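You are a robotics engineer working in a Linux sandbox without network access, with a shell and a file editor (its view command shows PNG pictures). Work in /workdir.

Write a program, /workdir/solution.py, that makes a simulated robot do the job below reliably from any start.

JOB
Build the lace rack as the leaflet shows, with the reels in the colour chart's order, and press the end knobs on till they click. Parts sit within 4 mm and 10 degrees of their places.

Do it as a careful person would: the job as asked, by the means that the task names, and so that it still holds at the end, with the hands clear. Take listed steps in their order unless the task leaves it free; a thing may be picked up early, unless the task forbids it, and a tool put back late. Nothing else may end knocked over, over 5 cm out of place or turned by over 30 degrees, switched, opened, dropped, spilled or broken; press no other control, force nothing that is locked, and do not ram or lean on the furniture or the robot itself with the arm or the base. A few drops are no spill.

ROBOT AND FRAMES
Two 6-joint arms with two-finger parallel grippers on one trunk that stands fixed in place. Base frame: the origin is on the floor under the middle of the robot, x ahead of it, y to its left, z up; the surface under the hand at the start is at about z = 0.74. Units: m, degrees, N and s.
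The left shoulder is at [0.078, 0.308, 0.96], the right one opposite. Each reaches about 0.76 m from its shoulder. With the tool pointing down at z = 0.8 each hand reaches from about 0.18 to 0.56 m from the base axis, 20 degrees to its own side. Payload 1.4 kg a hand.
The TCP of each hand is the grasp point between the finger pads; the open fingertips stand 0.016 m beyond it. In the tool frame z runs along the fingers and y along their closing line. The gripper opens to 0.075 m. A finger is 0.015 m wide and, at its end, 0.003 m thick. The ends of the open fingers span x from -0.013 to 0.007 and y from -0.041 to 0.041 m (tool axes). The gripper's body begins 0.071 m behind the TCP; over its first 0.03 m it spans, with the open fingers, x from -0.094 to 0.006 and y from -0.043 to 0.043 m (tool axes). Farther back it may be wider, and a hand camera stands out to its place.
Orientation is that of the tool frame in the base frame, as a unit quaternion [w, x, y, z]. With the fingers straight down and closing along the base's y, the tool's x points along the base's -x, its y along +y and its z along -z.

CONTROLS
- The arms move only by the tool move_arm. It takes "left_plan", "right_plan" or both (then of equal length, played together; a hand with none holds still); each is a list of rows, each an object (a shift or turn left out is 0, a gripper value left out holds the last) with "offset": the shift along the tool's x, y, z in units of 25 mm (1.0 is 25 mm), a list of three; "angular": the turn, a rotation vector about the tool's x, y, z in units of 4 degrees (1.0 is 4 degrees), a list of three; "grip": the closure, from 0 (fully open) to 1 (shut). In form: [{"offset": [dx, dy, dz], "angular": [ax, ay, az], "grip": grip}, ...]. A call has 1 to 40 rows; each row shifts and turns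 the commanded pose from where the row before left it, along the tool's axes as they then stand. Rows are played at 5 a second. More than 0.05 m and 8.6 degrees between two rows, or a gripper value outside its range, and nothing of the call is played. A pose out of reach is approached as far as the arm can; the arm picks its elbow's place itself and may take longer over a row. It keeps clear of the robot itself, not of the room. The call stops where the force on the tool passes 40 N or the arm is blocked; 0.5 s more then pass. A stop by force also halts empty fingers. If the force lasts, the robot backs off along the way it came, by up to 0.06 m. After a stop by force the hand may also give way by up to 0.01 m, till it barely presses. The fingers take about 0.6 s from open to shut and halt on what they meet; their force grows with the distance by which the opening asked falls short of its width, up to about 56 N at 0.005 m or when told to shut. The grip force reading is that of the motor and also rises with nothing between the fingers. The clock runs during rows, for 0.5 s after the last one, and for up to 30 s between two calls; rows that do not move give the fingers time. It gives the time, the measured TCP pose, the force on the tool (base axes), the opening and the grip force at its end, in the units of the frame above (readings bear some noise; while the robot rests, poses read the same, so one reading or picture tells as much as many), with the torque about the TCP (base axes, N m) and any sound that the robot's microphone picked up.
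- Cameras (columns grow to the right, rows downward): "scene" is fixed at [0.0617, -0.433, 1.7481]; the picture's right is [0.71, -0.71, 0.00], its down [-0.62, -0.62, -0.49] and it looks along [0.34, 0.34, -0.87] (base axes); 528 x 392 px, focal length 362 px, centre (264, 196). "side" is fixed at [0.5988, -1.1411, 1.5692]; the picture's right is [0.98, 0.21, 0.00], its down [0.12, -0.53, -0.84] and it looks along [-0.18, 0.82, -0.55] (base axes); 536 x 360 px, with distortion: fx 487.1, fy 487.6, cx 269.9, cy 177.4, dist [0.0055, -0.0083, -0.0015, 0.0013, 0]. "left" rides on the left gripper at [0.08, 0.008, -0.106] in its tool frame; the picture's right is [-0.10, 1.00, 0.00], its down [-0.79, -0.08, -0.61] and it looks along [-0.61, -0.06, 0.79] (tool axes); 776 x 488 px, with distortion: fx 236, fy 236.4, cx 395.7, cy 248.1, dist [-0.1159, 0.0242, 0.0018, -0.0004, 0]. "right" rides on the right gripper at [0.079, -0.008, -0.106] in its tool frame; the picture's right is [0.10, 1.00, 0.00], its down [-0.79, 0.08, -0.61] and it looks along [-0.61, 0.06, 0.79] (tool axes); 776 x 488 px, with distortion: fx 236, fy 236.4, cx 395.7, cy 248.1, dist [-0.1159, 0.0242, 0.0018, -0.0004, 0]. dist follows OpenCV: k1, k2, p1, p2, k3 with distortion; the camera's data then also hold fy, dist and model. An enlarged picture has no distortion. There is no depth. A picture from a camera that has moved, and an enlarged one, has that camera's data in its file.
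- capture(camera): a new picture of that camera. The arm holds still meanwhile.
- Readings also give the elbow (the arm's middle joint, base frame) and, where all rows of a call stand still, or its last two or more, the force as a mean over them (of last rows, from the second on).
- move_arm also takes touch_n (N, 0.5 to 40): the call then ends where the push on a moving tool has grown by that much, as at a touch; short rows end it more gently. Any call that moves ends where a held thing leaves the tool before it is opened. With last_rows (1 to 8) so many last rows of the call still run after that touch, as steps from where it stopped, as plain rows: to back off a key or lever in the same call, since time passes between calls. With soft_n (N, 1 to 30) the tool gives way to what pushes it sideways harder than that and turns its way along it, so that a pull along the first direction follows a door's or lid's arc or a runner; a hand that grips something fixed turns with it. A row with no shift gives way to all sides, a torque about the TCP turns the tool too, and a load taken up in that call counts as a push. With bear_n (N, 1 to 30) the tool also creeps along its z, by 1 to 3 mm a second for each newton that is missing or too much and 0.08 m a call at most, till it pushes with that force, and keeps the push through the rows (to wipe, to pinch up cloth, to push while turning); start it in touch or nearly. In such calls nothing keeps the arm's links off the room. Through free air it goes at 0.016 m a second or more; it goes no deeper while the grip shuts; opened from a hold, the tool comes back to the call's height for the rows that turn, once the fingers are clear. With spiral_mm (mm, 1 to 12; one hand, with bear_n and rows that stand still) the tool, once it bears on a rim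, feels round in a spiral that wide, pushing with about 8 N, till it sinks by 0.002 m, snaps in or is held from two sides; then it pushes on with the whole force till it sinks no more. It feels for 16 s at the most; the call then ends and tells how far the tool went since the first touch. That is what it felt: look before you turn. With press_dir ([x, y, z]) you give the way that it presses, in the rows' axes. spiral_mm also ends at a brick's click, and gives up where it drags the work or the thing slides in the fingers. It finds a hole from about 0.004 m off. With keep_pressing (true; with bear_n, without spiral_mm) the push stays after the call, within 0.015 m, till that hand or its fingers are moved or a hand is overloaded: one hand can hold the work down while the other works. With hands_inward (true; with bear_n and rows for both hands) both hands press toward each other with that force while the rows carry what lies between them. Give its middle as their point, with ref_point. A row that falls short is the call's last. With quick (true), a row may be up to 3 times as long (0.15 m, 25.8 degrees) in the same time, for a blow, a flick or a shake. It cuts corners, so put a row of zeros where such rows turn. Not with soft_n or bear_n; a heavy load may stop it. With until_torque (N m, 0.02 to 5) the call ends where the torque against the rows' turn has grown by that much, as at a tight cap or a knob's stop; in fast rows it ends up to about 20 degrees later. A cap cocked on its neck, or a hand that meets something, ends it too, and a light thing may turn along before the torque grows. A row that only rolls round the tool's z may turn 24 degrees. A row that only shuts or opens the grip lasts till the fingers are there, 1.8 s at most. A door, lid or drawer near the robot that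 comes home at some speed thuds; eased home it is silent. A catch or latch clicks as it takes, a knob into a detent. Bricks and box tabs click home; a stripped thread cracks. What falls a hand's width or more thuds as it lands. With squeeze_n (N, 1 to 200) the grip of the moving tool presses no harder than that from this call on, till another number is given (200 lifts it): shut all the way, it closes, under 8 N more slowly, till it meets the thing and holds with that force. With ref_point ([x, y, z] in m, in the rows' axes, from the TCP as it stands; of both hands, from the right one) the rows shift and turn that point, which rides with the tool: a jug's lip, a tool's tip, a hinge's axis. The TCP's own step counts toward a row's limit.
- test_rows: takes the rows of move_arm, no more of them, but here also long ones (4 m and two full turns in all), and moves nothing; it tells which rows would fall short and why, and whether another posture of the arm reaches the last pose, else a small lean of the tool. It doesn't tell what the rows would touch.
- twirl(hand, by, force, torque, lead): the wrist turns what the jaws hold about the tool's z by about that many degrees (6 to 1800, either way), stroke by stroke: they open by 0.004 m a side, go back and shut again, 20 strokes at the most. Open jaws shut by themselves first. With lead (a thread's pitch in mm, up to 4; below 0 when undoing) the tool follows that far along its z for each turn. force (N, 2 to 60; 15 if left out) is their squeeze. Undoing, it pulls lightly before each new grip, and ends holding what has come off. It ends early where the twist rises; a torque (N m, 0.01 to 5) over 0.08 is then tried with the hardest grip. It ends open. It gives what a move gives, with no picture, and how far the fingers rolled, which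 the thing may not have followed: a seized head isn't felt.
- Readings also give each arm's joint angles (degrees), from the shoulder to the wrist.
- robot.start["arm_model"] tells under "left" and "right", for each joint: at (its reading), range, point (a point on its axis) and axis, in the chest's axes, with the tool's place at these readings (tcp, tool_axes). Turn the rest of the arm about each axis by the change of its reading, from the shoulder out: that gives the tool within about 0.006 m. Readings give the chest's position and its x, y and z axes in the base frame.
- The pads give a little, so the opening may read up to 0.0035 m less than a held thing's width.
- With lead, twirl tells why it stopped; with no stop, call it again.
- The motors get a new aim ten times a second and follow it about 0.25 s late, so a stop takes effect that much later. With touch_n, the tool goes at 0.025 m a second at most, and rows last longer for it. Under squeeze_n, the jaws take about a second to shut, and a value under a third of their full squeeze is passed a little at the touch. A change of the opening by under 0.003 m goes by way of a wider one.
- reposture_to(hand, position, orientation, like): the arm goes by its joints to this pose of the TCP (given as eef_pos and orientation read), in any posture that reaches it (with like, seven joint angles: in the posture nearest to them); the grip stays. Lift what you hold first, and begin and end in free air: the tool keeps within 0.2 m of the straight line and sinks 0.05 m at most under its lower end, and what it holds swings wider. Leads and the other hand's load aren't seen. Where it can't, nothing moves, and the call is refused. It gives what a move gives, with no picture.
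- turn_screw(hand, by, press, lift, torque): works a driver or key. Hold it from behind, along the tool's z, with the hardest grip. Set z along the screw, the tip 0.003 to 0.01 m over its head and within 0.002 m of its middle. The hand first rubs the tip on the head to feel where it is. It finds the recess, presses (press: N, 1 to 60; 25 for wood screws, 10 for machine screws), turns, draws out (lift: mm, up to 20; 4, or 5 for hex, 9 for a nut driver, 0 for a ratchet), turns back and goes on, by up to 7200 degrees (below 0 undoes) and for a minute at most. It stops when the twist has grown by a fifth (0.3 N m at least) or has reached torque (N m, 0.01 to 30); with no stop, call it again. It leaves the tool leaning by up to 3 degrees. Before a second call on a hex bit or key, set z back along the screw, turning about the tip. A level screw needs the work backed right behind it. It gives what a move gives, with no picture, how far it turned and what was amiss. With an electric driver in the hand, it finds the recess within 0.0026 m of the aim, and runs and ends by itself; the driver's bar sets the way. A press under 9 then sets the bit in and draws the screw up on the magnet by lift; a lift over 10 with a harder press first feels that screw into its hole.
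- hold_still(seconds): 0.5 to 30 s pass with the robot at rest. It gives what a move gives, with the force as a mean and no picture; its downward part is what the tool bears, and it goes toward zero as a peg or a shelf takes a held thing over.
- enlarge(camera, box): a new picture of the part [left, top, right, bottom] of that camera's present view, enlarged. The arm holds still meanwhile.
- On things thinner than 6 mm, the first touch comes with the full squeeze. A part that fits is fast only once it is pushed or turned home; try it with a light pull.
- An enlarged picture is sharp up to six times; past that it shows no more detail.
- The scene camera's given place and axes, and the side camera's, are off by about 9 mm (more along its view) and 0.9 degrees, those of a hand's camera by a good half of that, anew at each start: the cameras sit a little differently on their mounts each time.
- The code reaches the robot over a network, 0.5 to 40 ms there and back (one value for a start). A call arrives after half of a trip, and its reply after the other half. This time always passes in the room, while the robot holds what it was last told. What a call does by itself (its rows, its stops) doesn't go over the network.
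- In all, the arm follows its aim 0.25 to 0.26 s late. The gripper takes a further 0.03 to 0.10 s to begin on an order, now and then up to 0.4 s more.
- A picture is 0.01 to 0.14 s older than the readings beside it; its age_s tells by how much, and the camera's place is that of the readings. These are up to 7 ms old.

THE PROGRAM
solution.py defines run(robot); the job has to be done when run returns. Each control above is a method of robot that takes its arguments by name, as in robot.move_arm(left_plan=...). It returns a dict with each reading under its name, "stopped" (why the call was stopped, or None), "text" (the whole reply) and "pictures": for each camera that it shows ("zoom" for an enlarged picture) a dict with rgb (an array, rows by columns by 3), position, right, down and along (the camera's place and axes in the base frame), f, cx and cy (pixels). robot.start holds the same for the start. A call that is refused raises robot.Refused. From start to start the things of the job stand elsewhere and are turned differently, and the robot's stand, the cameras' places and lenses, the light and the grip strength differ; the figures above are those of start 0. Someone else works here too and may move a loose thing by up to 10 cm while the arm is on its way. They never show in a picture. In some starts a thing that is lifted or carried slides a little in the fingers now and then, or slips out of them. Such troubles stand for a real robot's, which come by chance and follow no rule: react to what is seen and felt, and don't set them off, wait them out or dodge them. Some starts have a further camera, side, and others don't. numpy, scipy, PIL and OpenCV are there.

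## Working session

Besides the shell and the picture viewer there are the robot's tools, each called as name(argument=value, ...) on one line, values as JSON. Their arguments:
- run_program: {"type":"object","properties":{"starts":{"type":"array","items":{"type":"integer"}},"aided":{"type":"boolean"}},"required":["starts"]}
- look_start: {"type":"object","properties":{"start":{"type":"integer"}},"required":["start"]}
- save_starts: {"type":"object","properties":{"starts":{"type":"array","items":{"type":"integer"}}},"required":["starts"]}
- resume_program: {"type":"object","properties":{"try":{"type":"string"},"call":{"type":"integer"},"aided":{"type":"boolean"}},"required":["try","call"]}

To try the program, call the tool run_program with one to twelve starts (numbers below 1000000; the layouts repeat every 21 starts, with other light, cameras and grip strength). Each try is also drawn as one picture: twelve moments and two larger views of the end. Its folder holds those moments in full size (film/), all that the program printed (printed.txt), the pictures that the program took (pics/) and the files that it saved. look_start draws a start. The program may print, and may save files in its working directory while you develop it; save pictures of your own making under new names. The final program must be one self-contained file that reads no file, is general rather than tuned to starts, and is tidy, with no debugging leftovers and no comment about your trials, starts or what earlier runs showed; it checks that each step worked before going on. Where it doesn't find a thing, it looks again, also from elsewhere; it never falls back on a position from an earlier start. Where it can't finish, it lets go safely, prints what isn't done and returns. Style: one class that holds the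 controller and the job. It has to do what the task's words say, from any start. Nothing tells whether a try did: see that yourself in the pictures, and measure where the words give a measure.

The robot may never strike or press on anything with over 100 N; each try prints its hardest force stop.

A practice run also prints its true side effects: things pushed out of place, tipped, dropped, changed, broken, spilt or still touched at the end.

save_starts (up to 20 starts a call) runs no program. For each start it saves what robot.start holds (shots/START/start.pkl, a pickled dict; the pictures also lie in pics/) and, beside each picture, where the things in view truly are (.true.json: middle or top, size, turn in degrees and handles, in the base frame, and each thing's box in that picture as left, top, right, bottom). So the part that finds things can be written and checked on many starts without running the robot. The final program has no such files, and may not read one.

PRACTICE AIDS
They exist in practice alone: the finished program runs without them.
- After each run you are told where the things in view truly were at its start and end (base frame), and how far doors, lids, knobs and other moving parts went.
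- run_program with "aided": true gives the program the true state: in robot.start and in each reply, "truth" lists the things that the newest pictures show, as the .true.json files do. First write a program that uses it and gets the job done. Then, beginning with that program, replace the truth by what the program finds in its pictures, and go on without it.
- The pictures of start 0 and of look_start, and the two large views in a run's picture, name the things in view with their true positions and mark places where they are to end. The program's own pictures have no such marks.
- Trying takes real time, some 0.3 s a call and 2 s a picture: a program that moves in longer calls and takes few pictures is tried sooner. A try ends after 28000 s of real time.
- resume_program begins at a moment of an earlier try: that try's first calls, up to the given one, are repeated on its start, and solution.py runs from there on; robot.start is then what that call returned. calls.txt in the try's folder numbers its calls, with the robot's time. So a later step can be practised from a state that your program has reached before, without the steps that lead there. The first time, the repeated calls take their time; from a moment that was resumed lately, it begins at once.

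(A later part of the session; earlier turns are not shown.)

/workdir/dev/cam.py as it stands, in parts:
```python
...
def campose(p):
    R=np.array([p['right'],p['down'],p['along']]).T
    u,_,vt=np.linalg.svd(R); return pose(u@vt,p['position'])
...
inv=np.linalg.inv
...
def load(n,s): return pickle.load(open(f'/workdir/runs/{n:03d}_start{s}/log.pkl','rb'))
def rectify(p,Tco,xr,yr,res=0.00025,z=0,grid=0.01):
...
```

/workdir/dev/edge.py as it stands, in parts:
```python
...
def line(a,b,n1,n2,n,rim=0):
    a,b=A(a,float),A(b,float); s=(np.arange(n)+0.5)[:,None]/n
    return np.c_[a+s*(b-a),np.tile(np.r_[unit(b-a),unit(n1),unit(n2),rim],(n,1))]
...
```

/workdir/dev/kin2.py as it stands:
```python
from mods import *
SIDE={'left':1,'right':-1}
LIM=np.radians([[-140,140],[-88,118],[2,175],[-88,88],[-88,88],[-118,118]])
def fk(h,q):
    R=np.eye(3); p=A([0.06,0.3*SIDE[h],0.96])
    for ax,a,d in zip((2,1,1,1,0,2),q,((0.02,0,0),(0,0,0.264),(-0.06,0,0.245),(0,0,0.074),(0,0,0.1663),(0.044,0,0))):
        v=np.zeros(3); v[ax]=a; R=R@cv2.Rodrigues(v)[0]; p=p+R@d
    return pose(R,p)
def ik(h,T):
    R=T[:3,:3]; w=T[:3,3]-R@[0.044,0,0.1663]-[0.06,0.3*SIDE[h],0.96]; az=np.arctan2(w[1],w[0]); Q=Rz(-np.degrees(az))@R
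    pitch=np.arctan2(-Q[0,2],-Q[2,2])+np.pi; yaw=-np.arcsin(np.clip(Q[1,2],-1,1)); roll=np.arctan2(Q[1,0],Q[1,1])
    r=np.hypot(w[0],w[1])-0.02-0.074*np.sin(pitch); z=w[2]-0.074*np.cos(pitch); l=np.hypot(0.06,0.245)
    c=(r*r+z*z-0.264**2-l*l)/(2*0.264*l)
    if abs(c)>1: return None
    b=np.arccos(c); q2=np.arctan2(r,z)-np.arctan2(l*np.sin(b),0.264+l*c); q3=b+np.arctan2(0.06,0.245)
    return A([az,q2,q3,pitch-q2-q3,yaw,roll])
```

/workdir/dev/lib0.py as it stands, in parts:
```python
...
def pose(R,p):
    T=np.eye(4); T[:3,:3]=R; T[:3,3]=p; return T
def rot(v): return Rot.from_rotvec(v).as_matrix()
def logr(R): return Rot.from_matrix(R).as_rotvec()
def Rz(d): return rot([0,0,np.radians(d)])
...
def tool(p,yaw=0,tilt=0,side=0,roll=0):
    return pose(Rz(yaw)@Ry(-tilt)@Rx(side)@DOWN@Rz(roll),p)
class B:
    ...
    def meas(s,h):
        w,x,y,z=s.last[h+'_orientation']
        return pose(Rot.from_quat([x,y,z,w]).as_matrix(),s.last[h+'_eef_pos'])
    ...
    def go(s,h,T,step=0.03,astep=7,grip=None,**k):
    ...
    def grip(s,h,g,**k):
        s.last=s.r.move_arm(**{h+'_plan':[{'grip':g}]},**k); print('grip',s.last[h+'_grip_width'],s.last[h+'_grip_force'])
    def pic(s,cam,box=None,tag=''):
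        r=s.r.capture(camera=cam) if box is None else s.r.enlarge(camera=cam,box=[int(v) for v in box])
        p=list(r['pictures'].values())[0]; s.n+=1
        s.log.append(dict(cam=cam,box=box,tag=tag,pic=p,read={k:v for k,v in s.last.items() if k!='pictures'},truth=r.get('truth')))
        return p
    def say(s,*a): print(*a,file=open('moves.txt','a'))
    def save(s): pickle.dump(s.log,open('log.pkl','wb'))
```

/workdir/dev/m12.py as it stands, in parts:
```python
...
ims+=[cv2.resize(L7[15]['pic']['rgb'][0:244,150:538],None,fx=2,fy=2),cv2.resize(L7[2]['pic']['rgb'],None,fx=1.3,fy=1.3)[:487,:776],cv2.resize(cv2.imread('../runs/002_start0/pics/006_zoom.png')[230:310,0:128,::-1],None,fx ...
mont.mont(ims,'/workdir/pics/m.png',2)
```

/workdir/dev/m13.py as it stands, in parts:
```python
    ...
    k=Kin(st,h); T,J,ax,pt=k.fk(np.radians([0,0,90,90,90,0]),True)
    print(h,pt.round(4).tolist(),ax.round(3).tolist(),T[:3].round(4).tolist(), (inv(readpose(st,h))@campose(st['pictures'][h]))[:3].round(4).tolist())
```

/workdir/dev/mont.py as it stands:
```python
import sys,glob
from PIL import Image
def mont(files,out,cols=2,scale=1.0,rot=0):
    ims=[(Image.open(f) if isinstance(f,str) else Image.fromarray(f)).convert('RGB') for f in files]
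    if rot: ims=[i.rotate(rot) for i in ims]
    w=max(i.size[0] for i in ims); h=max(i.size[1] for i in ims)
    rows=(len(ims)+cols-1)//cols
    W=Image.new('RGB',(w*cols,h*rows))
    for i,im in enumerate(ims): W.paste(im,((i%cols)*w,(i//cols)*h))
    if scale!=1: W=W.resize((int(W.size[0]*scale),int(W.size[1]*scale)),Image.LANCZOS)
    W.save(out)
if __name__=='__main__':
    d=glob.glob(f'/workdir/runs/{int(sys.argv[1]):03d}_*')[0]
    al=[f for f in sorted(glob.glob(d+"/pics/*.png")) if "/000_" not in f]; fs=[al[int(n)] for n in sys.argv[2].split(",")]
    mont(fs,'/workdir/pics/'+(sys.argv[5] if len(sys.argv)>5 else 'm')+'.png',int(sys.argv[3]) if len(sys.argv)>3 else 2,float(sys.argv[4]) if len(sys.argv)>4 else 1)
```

View /workdir/pics/leaflet.png

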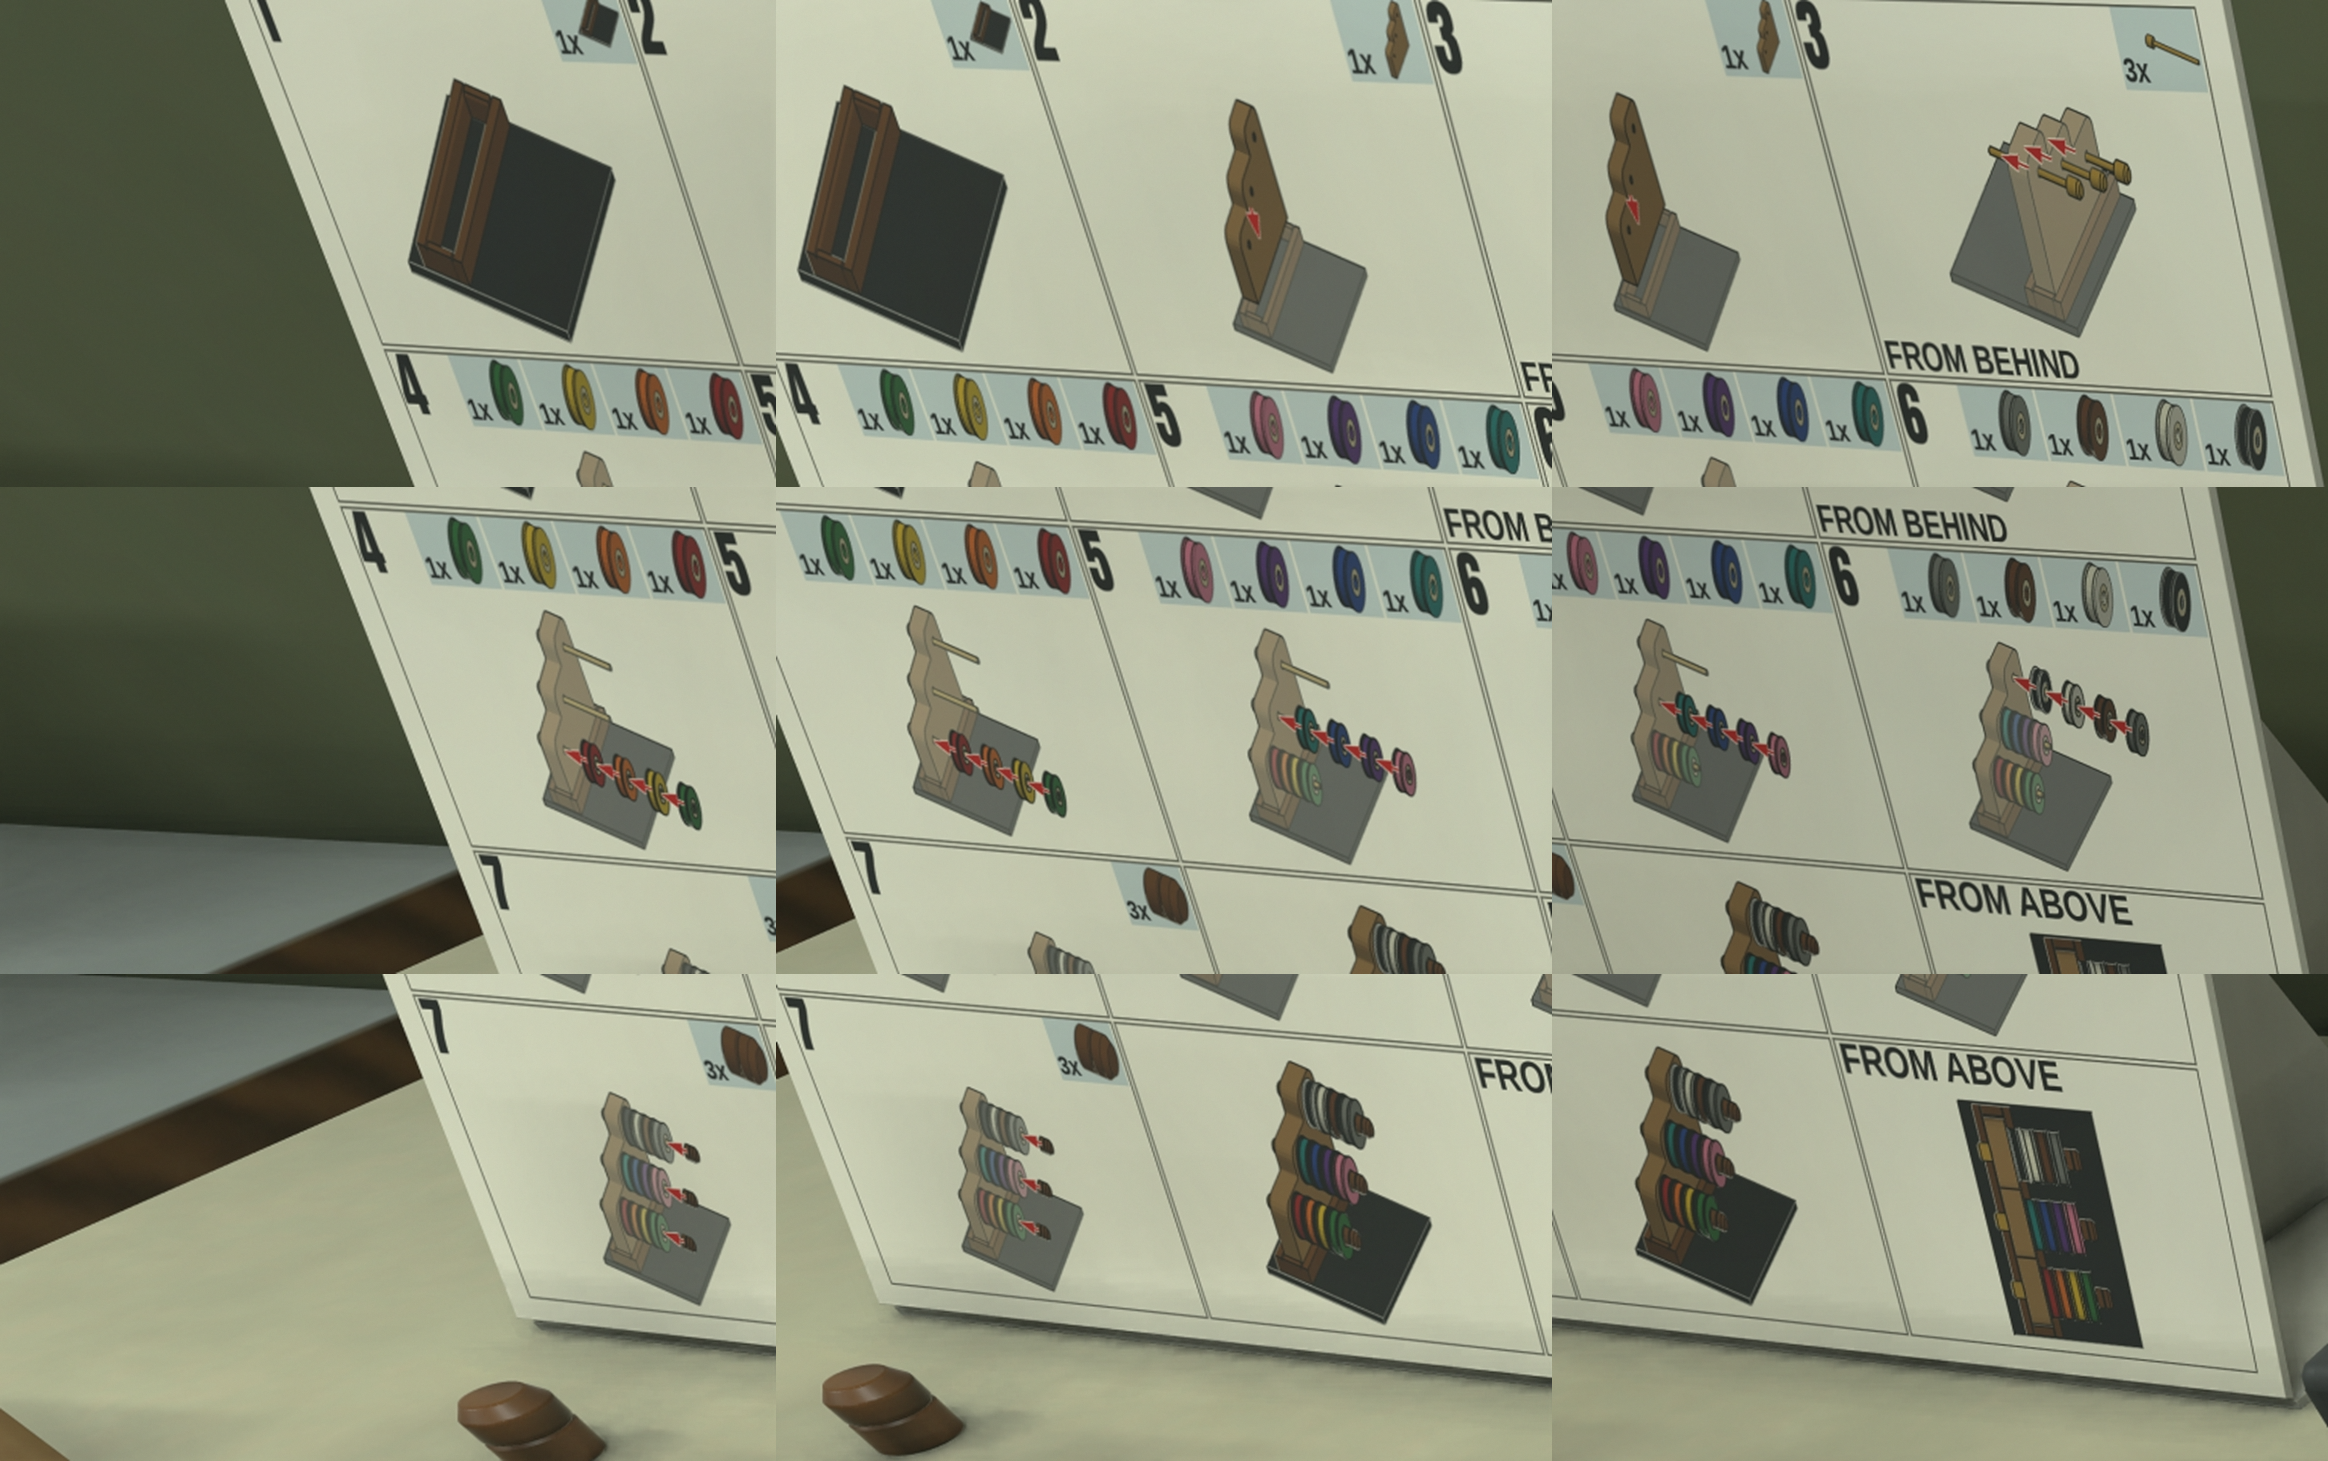

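View /workdir/pics/scenes0.png

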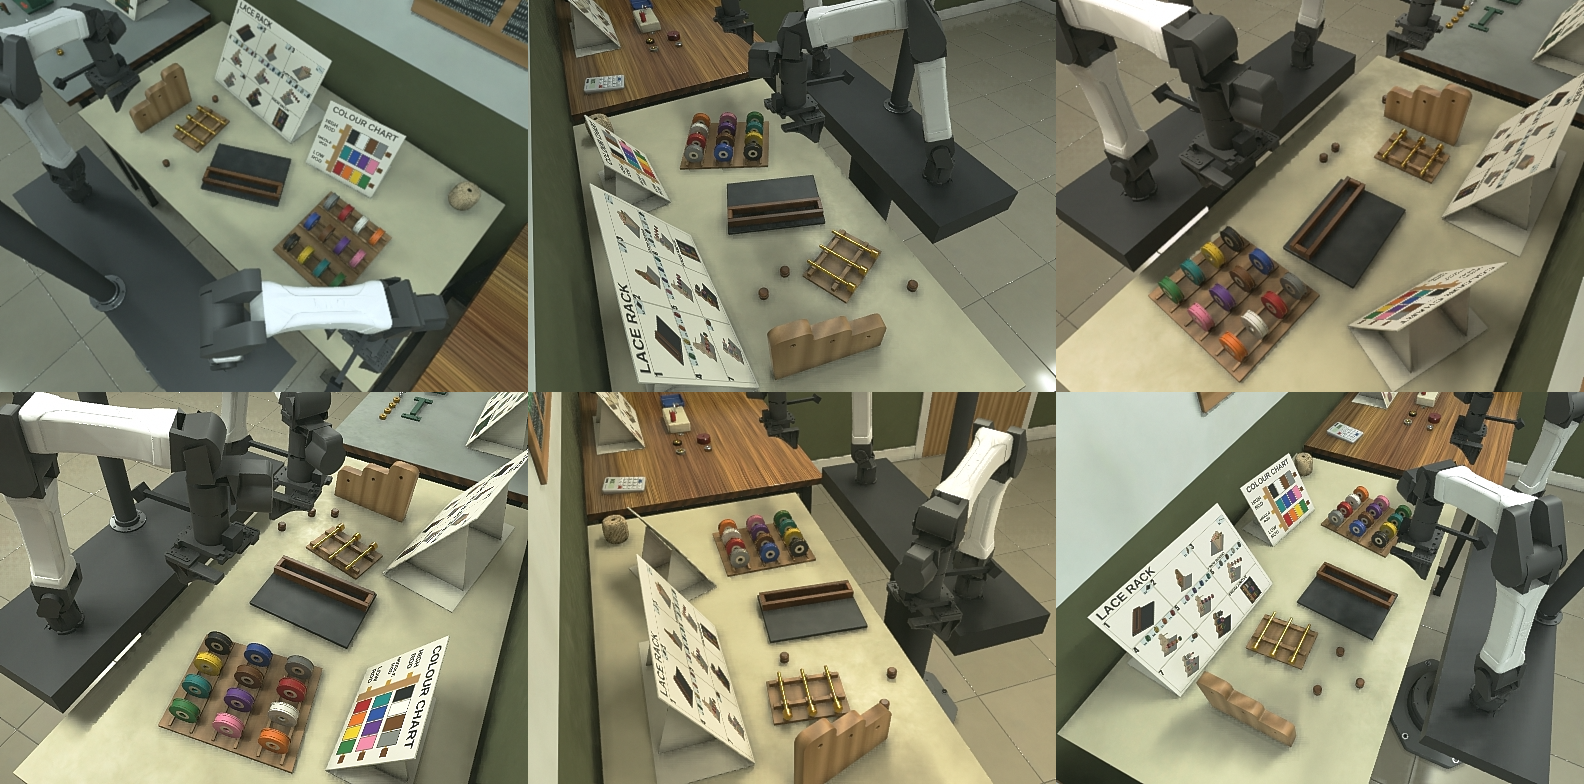

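```bash
cd /workdir; cat > dev/lib1.py <<'E'
from kin2 import *
from lib0 import *
np.set_printoptions(suppress=True,precision=4,linewidth=160)
class C(B):
    def to(s,h,T,n=2,**k):
        s.go(h,T,**k)
        for i in range(n):
            M=s.meas(h); d=T[:3,3]-M[:3,3]
            if np.linalg.norm(d)<0.0015: break
            U=s.cmd[h].copy(); U[:3,3]+=d*0.9; U[:3,:3]=rot(0.7*logr(T[:3,:3]@M[:3,:3].T))@U[:3,:3]; s.go(h,U)
    def by(s,h,d,**k):
        U=s.cmd[h].copy(); U[:3,3]+=d; return s.go(h,U,**k)
    def truth(s,cam='scene',box=None,tag=''):
        s.pic(cam,box,tag); return s.log[-1]['truth']
    def thing(s,name,near=None,cam='scene',tag=''):
        t=[t for t in s.truth(cam,tag=tag) if name in t['name']]
        if near is not None: t.sort(key=lambda t:np.linalg.norm(A(t['centre'])-near))
        if not t: s.say('not seen',name); return None
        s.say(tag,{k:t[0][k] for k in('name','centre','yaw','tilt') if k in t[0]}); return t[0]
    def still(s,h,n=3):
        s.last=s.r.move_arm(**{h+'_plan':[{}]*n}); s.say('still F',s.last.get(h+'_mean force'),s.last[h+'_wrist_torque'],'w',s.last[h+'_grip_width'],s.last[h+'_grip_force'])
E
cat > solution.py <<'E'
import sys; sys.path.insert(0,'/workdir/dev')
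from lib1 import *
def run(robot):
    s=C(robot)
    try: job(s)
    finally: s.save()
def job(s):
    b=[t for t in s.r.start['truth'] if 'base' in t['name']][0]
    yaw=(b['yaw']+90+180)%360-180; h='right' if yaw>40 else 'left'
    T=pose(Rz(b['yaw']),[*b['centre'][:2],0.74])
    for x,g in((-0.0273,0.6),(-0.0477,0.0)):
        p=tf(T,[x,0,0.036])
        s.to(h,tool(p+[0,0,0.05],yaw,10*0),grip=g); s.pic(h)
        s.to(h,tool(p,yaw)); s.still(h); s.pic(h); s.grip(h,1); s.still(h); s.thing('base',cam=h,tag='gripped')
        s.by(h,[0,0,0.03],step=0.01); s.still(h); s.thing('base',cam=h,tag='lift')
        s.by(h,[0,0,0.05],step=0.01); s.still(h); s.thing('base',cam=h,tag='lift'); s.pic('scene')
        s.go(h,tool(p+[0,0,0.08],yaw*0.3),astep=5); s.still(h); s.thing('base',cam=h,tag='turned'); s.pic('scene')
        s.go(h,tool(p+[0,0,0.08],yaw),astep=5)
        s.go(h,tool(p,yaw),step=0.01); s.still(h); s.grip(h,g)
        s.by(h,[0,0,0.06]); b=s.thing('base',cam=h,tag='down'); T=pose(Rz(b['yaw']),[*b['centre'][:2],0.74])
    print(s.last['text'])
E
```

```text
(no output)
```

run_program(starts=[2,7], aided=true)

```text
start 2: the program ran to its end; ended at 53 s after 55 calls; force stops 0; side effects: none; picture: runs/010_start2/film.png
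truly, at the start (base frame, m): rack base middle [0.442, -0.061, 0.757], turned 1.0 degrees; stepped upright middle [0.424, 0.374, 0.824], turned -91.0 degrees; brass rod middle [0.404, 0.247, 0.764], turned 0.0 degrees; lace reel middle [0.433, -0.322, 0.776], turned 90.0 degrees; lace reel middle [0.422, -0.431, 0.776], turned 90.0 degrees; lace reel middle [0.254, -0.304, 0.776], turned 90.0 degrees; lace reel middle [0.243, -0.414, 0.776], turned 90.0 degrees; brass rod middle [0.46, 0.247, 0.764], turned -179.0 degrees; lace reel middle [0.248, -0.359, 0.776], turned 90.0 degrees; lace reel middle [0.349, -0.258, 0.776], turned 90.0 degrees; lace reel middle [0.338, -0.368, 0.776], turned 90.0 degrees; lace reel middle [0.333, -0.423, 0.776], turned 90.0 degrees; brass rod middle [0.514, 0.247, 0.764], turned 0.0 degrees; lace reel middle [0.259, -0.249, 0.776], turned 90.0 degrees; lace reel middle [0.428, -0.377, 0.776], turned 90.0 degrees; lace reel middle [0.343, -0.313, 0.776], turned 90.0 degrees
truly, at the end (base frame, m): rack base middle [0.379, -0.096, 0.757], turned -9.0 degrees; stepped upright middle [0.424, 0.374, 0.824], turned -91.0 degrees; brass rod middle [0.404, 0.247, 0.764], turned 0.0 degrees; lace reel middle [0.429, -0.339, 0.777], turned -6.0 degrees; lace reel middle [0.417, -0.449, 0.777], turned -6.0 degrees; lace reel middle [0.25, -0.32, 0.777], turned -6.0 degrees; lace reel middle [0.238, -0.43, 0.777], turned 174.0 degrees; brass rod middle [0.46, 0.247, 0.764], turned -179.0 degrees; lace reel middle [0.244, -0.375, 0.777], turned 174.0 degrees; lace reel middle [0.345, -0.275, 0.777], turned -6.0 degrees; lace reel middle [0.334, -0.385, 0.777], turned -6.0 degrees; lace reel middle [0.328, -0.44, 0.777], turned -6.0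 degrees; brass rod middle [0.514, 0.247, 0.764], turned 0.0 degrees; lace reel middle [0.256, -0.266, 0.777], turned -6.0 degrees; lace reel middle [0.423, -0.394, 0.777], turned -6.0 degrees; lace reel middle [0.339, -0.33, 0.777], turned -6.0 degrees
grip 0.0128 56.9
grip 0.03 0.6
grip 0.0542 55.4
grip 0.0751 1.4
t: 53.4
left_eef_pos: [0.3054, 0.3827, 0.9599]
left_orientation: [-0.005, -0.001, 1.0, 0.003]
left_force: [0.0, -0.7, 0.3]
left_wrist_torque: [0.0, 0.01, -0.04]
left_grip_width: 0.075
left_grip_force: 0.0
left_joint angles: [-15.6, 6.9, 0.0, 101.9, 71.6, 90.6, -15.6]
left_elbow: [0.1103, 0.3119, 1.2216]
right_eef_pos: [0.3657, -0.0721, 0.83]
right_orientation: [0.004, 0.711, -0.703, -0.006]
right_force: [-1.9, -1.3, -0.9]
right_wrist_torque: [0.08, -0.03, -0.06]
right_grip_width: 0.0749
right_grip_force: 0.0
right_joint angles: [41.4, 37.1, 0.0, 90.1, 53.3, 89.3, -49.2]
right_elbow: [0.1903, -0.1803, 1.1702]
right joints allow a turn about the tool's z of: [170.0, -60.0]
chest position: [-0.0, 0.0002, 0.96]
chest axes: [[1.0, 0.0, 0.0], [0.0, 1.0, 0.0], [0.0, 0.0, 1.0]]

start 7: the program ran to its end; ended at 48 s after 57 calls; force stops 6, the hardest at 40 N; side effects: none; picture: runs/010_start7/film.png
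truly, at the start (base frame, m): rack base middle [0.358, -0.05, 0.757], turned 178.0 degrees; stepped upright middle [0.475, 0.382, 0.824], turned -84.0 degrees; brass rod middle [0.349, 0.17, 0.764], turned -3.0 degrees; lace reel middle [0.483, -0.321, 0.776], turned 90.0 degrees; lace reel middle [0.498, -0.43, 0.776], turned 90.0 degrees; lace reel middle [0.305, -0.346, 0.776], turned 90.0 degrees; lace reel middle [0.32, -0.455, 0.776], turned 90.0 degrees; brass rod middle [0.405, 0.167, 0.764], turned 177.0 degrees; lace reel middle [0.312, -0.401, 0.776], turned 90.0 degrees; lace reel middle [0.386, -0.279, 0.776], turned 90.0 degrees; lace reel middle [0.402, -0.388, 0.776], turned 90.0 degrees; lace reel middle [0.409, -0.443, 0.776], turned 90.0 degrees; brass rod middle [0.459, 0.165, 0.764], turned -3.0 degrees; lace reel middle [0.297, -0.292, 0.776], turned 90.0 degrees; lace reel middle [0.491, -0.376, 0.776], turned 90.0 degrees; lace reel middle [0.394, -0.334, 0.776], turned 90.0 degrees
truly, at the end (base frame, m): rack base middle [0.374, -0.059, 0.757], turned -179.0 degrees; stepped upright middle [0.475, 0.382, 0.824], turned -84.0 degrees; brass rod middle [0.349, 0.17, 0.764], turned -3.0 degrees; lace reel middle [0.483, -0.321, 0.776], turned 90.0 degrees; lace reel middle [0.498, -0.43, 0.776], turned 90.0 degrees; lace reel middle [0.305, -0.346, 0.776], turned 90.0 degrees; lace reel middle [0.32, -0.455, 0.776], turned 90.0 degrees; brass rod middle [0.405, 0.167, 0.764], turned 177.0 degrees; lace reel middle [0.312, -0.401, 0.776], turned 90.0 degrees; lace reel middle [0.386, -0.279, 0.776], turned 90.0 degrees; lace reel middle [0.402, -0.388, 0.776], turned 90.0 degrees; lace reel middle [0.409, -0.443, 0.776], turned 90.0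 degrees; brass rod middle [0.459, 0.165, 0.764], turned -3.0 degrees; lace reel middle [0.297, -0.292, 0.776], turned 90.0 degrees; lace reel middle [0.491, -0.376, 0.776], turned 90.0 degrees; lace reel middle [0.394, -0.334, 0.776], turned 90.0 degrees
grip 0.012 54.8
STOP stopped in row 10 (left hand): the force on the tool passed its limit at 40 N (the readings are from after the stop); the commanded pose is now the measured one
grip 0.03 0.1
STOP stopped in row 2 (left hand): the force on the tool passed its limit at 40 N (the readings are from after the stop); the commanded pose is now the measured one
grip 0.0533 53.6
STOP stopped in row 4 (left hand): the force on the tool passed its limit at 40 N (the readings are from after the stop); the commanded pose is now the measured one
STOP stopped in row 5 (left hand): the force on the tool passed its limit at 40 N (the readings are from after the stop); the commanded pose is now the measured one
STOP stopped in row 2 (left hand): the force on the tool passed its limit at 40 N (the readings are from after the stop); the commanded pose is now the measured one
STOP stopped in row 1 (left hand): the force on the tool passed its limit at 40 N (the readings are from after the stop); the commanded pose is now the measured one
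grip 0.0747 0.1
t: 48.0
left_eef_pos: [0.4222, -0.0619, 0.7896]
left_orientation: [0.03, 0.695, 0.718, -0.018]
left_force: [-25.2, 27.2, -4.1]
left_wrist_torque: [-0.53, -0.49, 0.0]
left_grip_width: 0.0747
left_grip_force: 0.1
left_joint angles: [47.6, 78.0, 0.0, 21.8, 76.6, 88.2, -40.5]
left_elbow: [0.2467, 0.092, 1.0151]
left hand out of reach, approached as far as the arm can: row 2 (row 2: the arm can't take that pose from this posture; short by 0.021 m and 0.0 degrees)
right_eef_pos: [0.2797, -0.2771, 1.0168]
right_orientation: [0.002, -0.001, 1.0, 0.005]
right_force: [-0.4, 0.0, -0.8]
right_wrist_torque: [0.01, 0.04, 0.0]
right_grip_width: 0.075
right_grip_force: 0.0
right_joint angles: [4.6, -1.4, 0.0, 97.5, 83.6, 89.5, 4.5]
right_elbow: [0.0755, -0.2999, 1.2232]
left joints allow a turn about the tool's z of: [70.0, 0.0]
chest position: [-0.0002, 0.0, 0.9598]
chest axes: [[1.0, 0.0, 0.0], [0.0, 1.0, 0.0], [0.0, 0.0, 1.0]]
stops so far: 6, the hardest at 40 N
```

```bash
cd /workdir; cut -c1-190 runs/010_start2/moves.txt | grep -v "^right at" ; echo; cut -c1-220 runs/010_start7/moves.txt | head -40
```

```text
still F [0.54, 0.01, 1.72] [0.0, 0.07, 0.03] w 0.0301 0.1
still F [-0.04, -2.08, 2.3] [0.13, 0.57, 0.48] w 0.0127 56.8
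gripped {'name': 'rack base', 'centre': [0.442, -0.061, 0.757], 'yaw': 1.0, 'tilt': 0}
still F [0.7, -2.88, -9.55] [-0.15, 0.58, 0.38] w 0.0123 56.7
lift {'name': 'rack base', 'centre': [0.442, -0.061, 0.757], 'yaw': 1.0, 'tilt': 0}
still F [-6.35, -5.9, -23.55] [0.03, 0.28, 0.05] w 0.0116 56.9
lift {'name': 'rack base', 'centre': [0.414, -0.066, 0.763], 'yaw': -3.0, 'tilt': 4}
still F [-0.74, -0.02, -23.83] [0.23, 0.32, 0.02] w 0.0116 57.1
turned {'name': 'rack base', 'centre': [0.41, -0.08, 0.767], 'yaw': -66.0, 'tilt': 2}
still F [4.35, 4.47, 2.82] [-0.1, -0.07, -0.34] w 0.0116 57.0
down {'name': 'rack base', 'centre': [0.417, -0.076, 0.757], 'yaw': -7.0, 'tilt': 0}
still F [0.74, 0.19, 1.71] [0.01, 0.05, -0.03] w 0.0748 0.0
still F [0.38, -1.61, 1.53] [-0.16, 0.62, -0.34] w 0.0542 56.0
gripped {'name': 'rack base', 'centre': [0.417, -0.076, 0.757], 'yaw': -7.0, 'tilt': 0}
still F [1.83, -1.34, -12.03] [-0.21, 0.48, -0.39] w 0.0535 53.3
lift {'name': 'rack base', 'centre': [0.416, -0.076, 0.757], 'yaw': -6.0, 'tilt': 0}
still F [1.32, -1.34, -25.24] [-0.15, 0.51, 0.06] w 0.0525 48.8
lift {'name': 'rack base', 'centre': [0.393, -0.08, 0.763], 'yaw': -3.0, 'tilt': 4}
still F [-3.8, -2.31, -21.8] [0.5, 0.34, 0.17] w 0.0534 51.5
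turned {'name': 'rack base', 'centre': [0.378, -0.1, 0.774], 'yaw': -65.0, 'tilt': 8}
still F [1.08, 3.19, 6.61] [-0.12, 0.37, -0.58] w 0.0528 49.3
down {'name': 'rack base', 'centre': [0.379, -0.096, 0.757], 'yaw': -9.0, 'tilt': 0}

left at [ 0.3832 -0.0485  0.8258] err mm [-2.1  2.5 -0.2] deg [-0.2 -0.2  0.5] q [50.6, 62.7, 0.0, 44.3, 72.6, 89.9, -40.8] F [-7.9, 9.9, -1.9] w 0.0296
left at [ 0.3866 -0.0529  0.8284] err mm [-0.6  0.3  2.2] deg [-0.6 -0.4  0.6] q [50.6, 64.8, 0.0, 39.7, 75.1, 89.9, -41.2] F [-7.9, 10.0, -0.4] w 0.0296
left at [ 0.3854 -0.0518  0.8278] err mm [-0.6 -0.4  3.8] deg [-0.5 -0.2  0.3] q [50.7, 64.9, 0.0, 39.7, 75.4, 89.9, -41.6] F [-9.5, 12.8, 0.0] w 0.0296
left at [ 0.3865 -0.0537  0.7843] err mm [ 1.2 -2.7  8.3] deg [-0.6 -0.4 -0.3] q [50.7, 66.3, 0.0, 46.8, 66.2, 89.9, -41.5] F [4.2, -4.6, 0.7] w 0.0296
left at [ 0.3853 -0.0518  0.7764] err mm [ 1.1 -3.3  7.9] deg [-0.6 -0.4 -0.1] q [50.6, 66.7, 0.0, 47.9, 65.1, 89.9, -41.3] F [1.2, -1.4, 1.9] w 0.0296
still F [0.74, -0.57, 1.65] [0.03, 0.02, -0.02] w 0.0296 0.1
still F [2.97, -5.87, 2.55] [-0.22, -0.41, 0.21] w 0.012 54.7
gripped {'name': 'rack base', 'centre': [0.358, -0.05, 0.757], 'yaw': 178.0, 'tilt': 0}
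left at [ 0.379  -0.0488  0.7769] err mm [ -5.2  -0.3 -21.6] deg [0.1 0.2 1.4] q [50.9, 66.2, 0.0, 49.0, 65.6, 89.9, -39.5] F [-5.8, 6.0, -9.6] w 0.012
still F [-10.2, 10.85, -7.93] [-0.37, -0.79, 0.19] w 0.012 54.8
lift {'name': 'rack base', 'centre': [0.358, -0.05, 0.757], 'yaw': 178.0, 'tilt': 0}
left at [ 0.3826 -0.0507  0.7822] err mm [ -1.6  -2.2 -66.3] deg [0.9 1.9 0.7] q [50.5, 70.2, 0.0, 40.0, 72.1, 89.1, -40.7] F [-11.9, 11.8, -21.6] w 0.012
still F [-9.79, 11.33, -21.11] [-0.41, -0.77, 0.08] w 0.012 55.0
lift {'name': 'rack base', 'centre': [0.36, -0.051, 0.76], 'yaw': 178.0, 'tilt': 2}
left at [ 0.3846 -0.0636  0.7811] err mm [ -0.7 -12.6 -74.9] deg [ -1.4   0.8 -33.2] q [48.8, 77.5, 0.0, 25.3, 77.1, 88.4, -12.0] F [6.9, -8.7, -1.0] w 0.0119
still F [7.69, -8.26, -1.53] [-0.28, 0.04, -0.08] w 0.0119 54.6
turned {'name': 'rack base', 'centre': [0.367, -0.071, 0.757], 'yaw': -152.0, 'tilt': 0}
left at [ 0.3965 -0.0614  0.7849] err mm [ 11.2 -10.4 -71.1] deg [-1.1  0.2  3.9] q [49.9, 73.0, 0.0, 33.3, 73.0, 89.1, -38.0] F [17.2, -17.7, -19.9] w 0.0119
left at [ 0.3926 -0.0595  0.779 ] err mm [ 7.3 -8.5  3. ] deg [-2.9 -1.2  3.2] q [50.2, 66.7, 0.0, 47.0, 63.3, 89.2, -38.6] F [7.1, -7.2, 1.1] w 0.012
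still F [10.33, -10.75, 0.5] [0.13, 0.74, 0.49] w 0.012 54.9
left at [ 0.3858 -0.0495  0.832 ] err mm [ 0.5  1.5 -4. ] deg [-0.2 -0.1  0.9] q [50.4, 63.9, 0.0, 40.7, 75.1, 89.9, -40.7] F [-0.1, 1.6, -2.2] w 0.03
down {'name': 'rack base', 'centre': [0.374, -0.059, 0.757], 'yaw': -179.0, 'tilt': 0}
left at [ 0.4213 -0.0801  0.8411] err mm [ -0.4 -21.9  15.1] deg [-6.3 -5.7  0.4] q [49.8, 73.4, 0.0, 19.3, 78.8, 90.3, -41.9] F [-6.1, 5.2, -0.8] w 0.0745
left at [ 0.4255 -0.0757  0.8153] err mm [  3.5 -37.3   2.9] deg [-9.4 -8.7  0.8] q [49.1, 77.2, 0.0, 17.6, 78.2, 90.2, -42.4] F [-2.1, 1.3, -4.4] w 0.0745
left at [ 0.4343 -0.0806  0.8359] err mm [ 15.7 -58.   13.9] deg [-15.5 -14.3   0.8] q [48.8, 73.4, 0.0, 20.7, 75.6, 90.3, -43.1] F [-11.9, 11.5, -3.6] w 0.0745
left at [ 0.4091 -0.0722  0.7813] err mm [-12.6 -14.    5.3] deg [-4.4 -4.5  0.5] q [50.3, 68.8, 0.0, 42.3, 62.7, 90.8, -41.2] F [10.0, -11.5, -2.8] w 0.0745
left at [ 0.4269 -0.0755  0.8073] err mm [ -6.1 -30.   36.1] deg [-8.3 -8.2  0.5] q [49.1, 74.7, 0.0, 24.6, 73.6, 90.5, -42.8] F [-5.8, 5.2, 1.0] w 0.0745
left at [ 0.4175 -0.0594  0.7697] err mm [-10.8 -29.5  26.6] deg [-7.7 -8.   0.7] q [48.7, 79.3, 0.0, 24.1, 75.1, 90.4, -43.1] F [-5.6, 6.4, 1.6] w 0.0746
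still F [-4.0, 4.43, 1.34] [-0.36, -0.16, -0.07] w 0.0745 1.0
still F [2.5, -2.16, 0.12] [0.3, 0.65, 0.43] w 0.0533 53.5
gripped {'name': 'rack base', 'centre': [0.374, -0.059, 0.757], 'yaw': -179.0, 'tilt': 0}
left at [ 0.4194 -0.0612  0.7687] err mm [  1.9  -1.8 -31. ] deg [-1.5  0.5  2.7] q [48.1, 79.7, 0.0, 23.3, 74.6, 89.0, -40.9] F [4.3, -4.1, 0.5] w 0.0532
still F [6.27, -6.24, 0.54] [0.11, 0.33, 0.16] w 0.0529 52.3
lift {'name': 'rack base', 'centre': [0.374, -0.059, 0.757], 'yaw': -179.0, 'tilt': 0}
left at [ 0.4233 -0.065   0.7759] err mm [  3.9  -3.8 -42.8] deg [-1.5 -0.8  0.4] q [47.9, 78.6, 0.0, 23.7, 73.7, 88.6, -40.7] F [-5.9, 6.2, -1.2] w 0.0528
still F [-10.49, 12.37, 0.26] [0.1, 0.27, 0.12] w 0.0528 51.2
lift {'name': 'rack base', 'centre': [0.374, -0.059, 0.757], 'yaw': -179.0, 'tilt': 0}
left at [ 0.4155 -0.0531  0.7638] err mm [ -6.2   5.1 -92.2] deg [ -1.5  -0.2 -60.3] q [47.6, 78.6, 0.0, 26.8, 73.9, 88.6, -40.3] F [6.5, -8.4, -1.1] w 0.0526
still F [5.06, -5.75, -0.66] [-0.15, -0.23, -0.01] w 0.0526 50.5
turned {'name': 'rack base', 'centre': [0.374, -0.059, 0.757], 'yaw': -179.0, 'tilt': 0}
```

View /workdir/runs/010_start2/film.png

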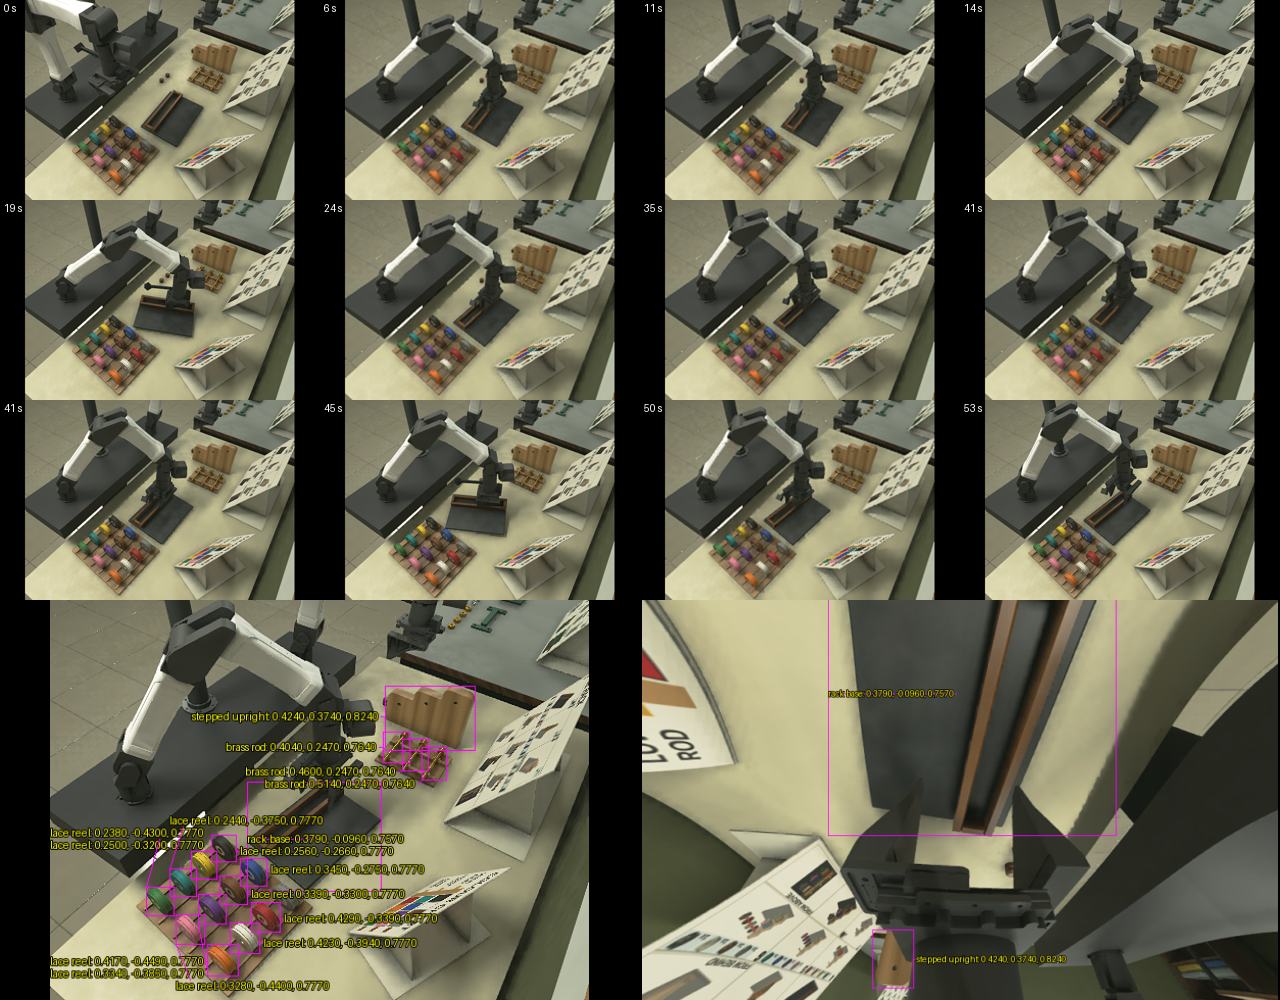

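```bash
cd /workdir
cat > dev/m15.py <<'E'
from cam import *
import mont,json
ims=[]
for s in range(20):
    st=pickle.load(open(f'/workdir/shots/{s}/start.pkl','rb')); p=st['pictures']['scene']
    Tco=inv(campose(p))@pose(Rz(-90),[0,0,0.74])
    im=rectify(p,Tco,(-0.75,0.65),(0.1,0.9),res=0.003,grid=0)
    for y in(0.2,0.4,0.6,0.8): cv2.line(im,(0,int((0.9-y)/0.003)),(8,int((0.9-y)/0.003)),(255,0,0),1)
    cv2.line(im,(250,255),(250,266),(255,0,0),1)
    cv2.putText(im,str(s),(5,20),0,0.7,(255,255,0),2); ims.append(im)
mont.mont(ims,'/workdir/pics/m.png',4,1)
E
cd dev; python3 m15.py
```

```text
(no output)
```

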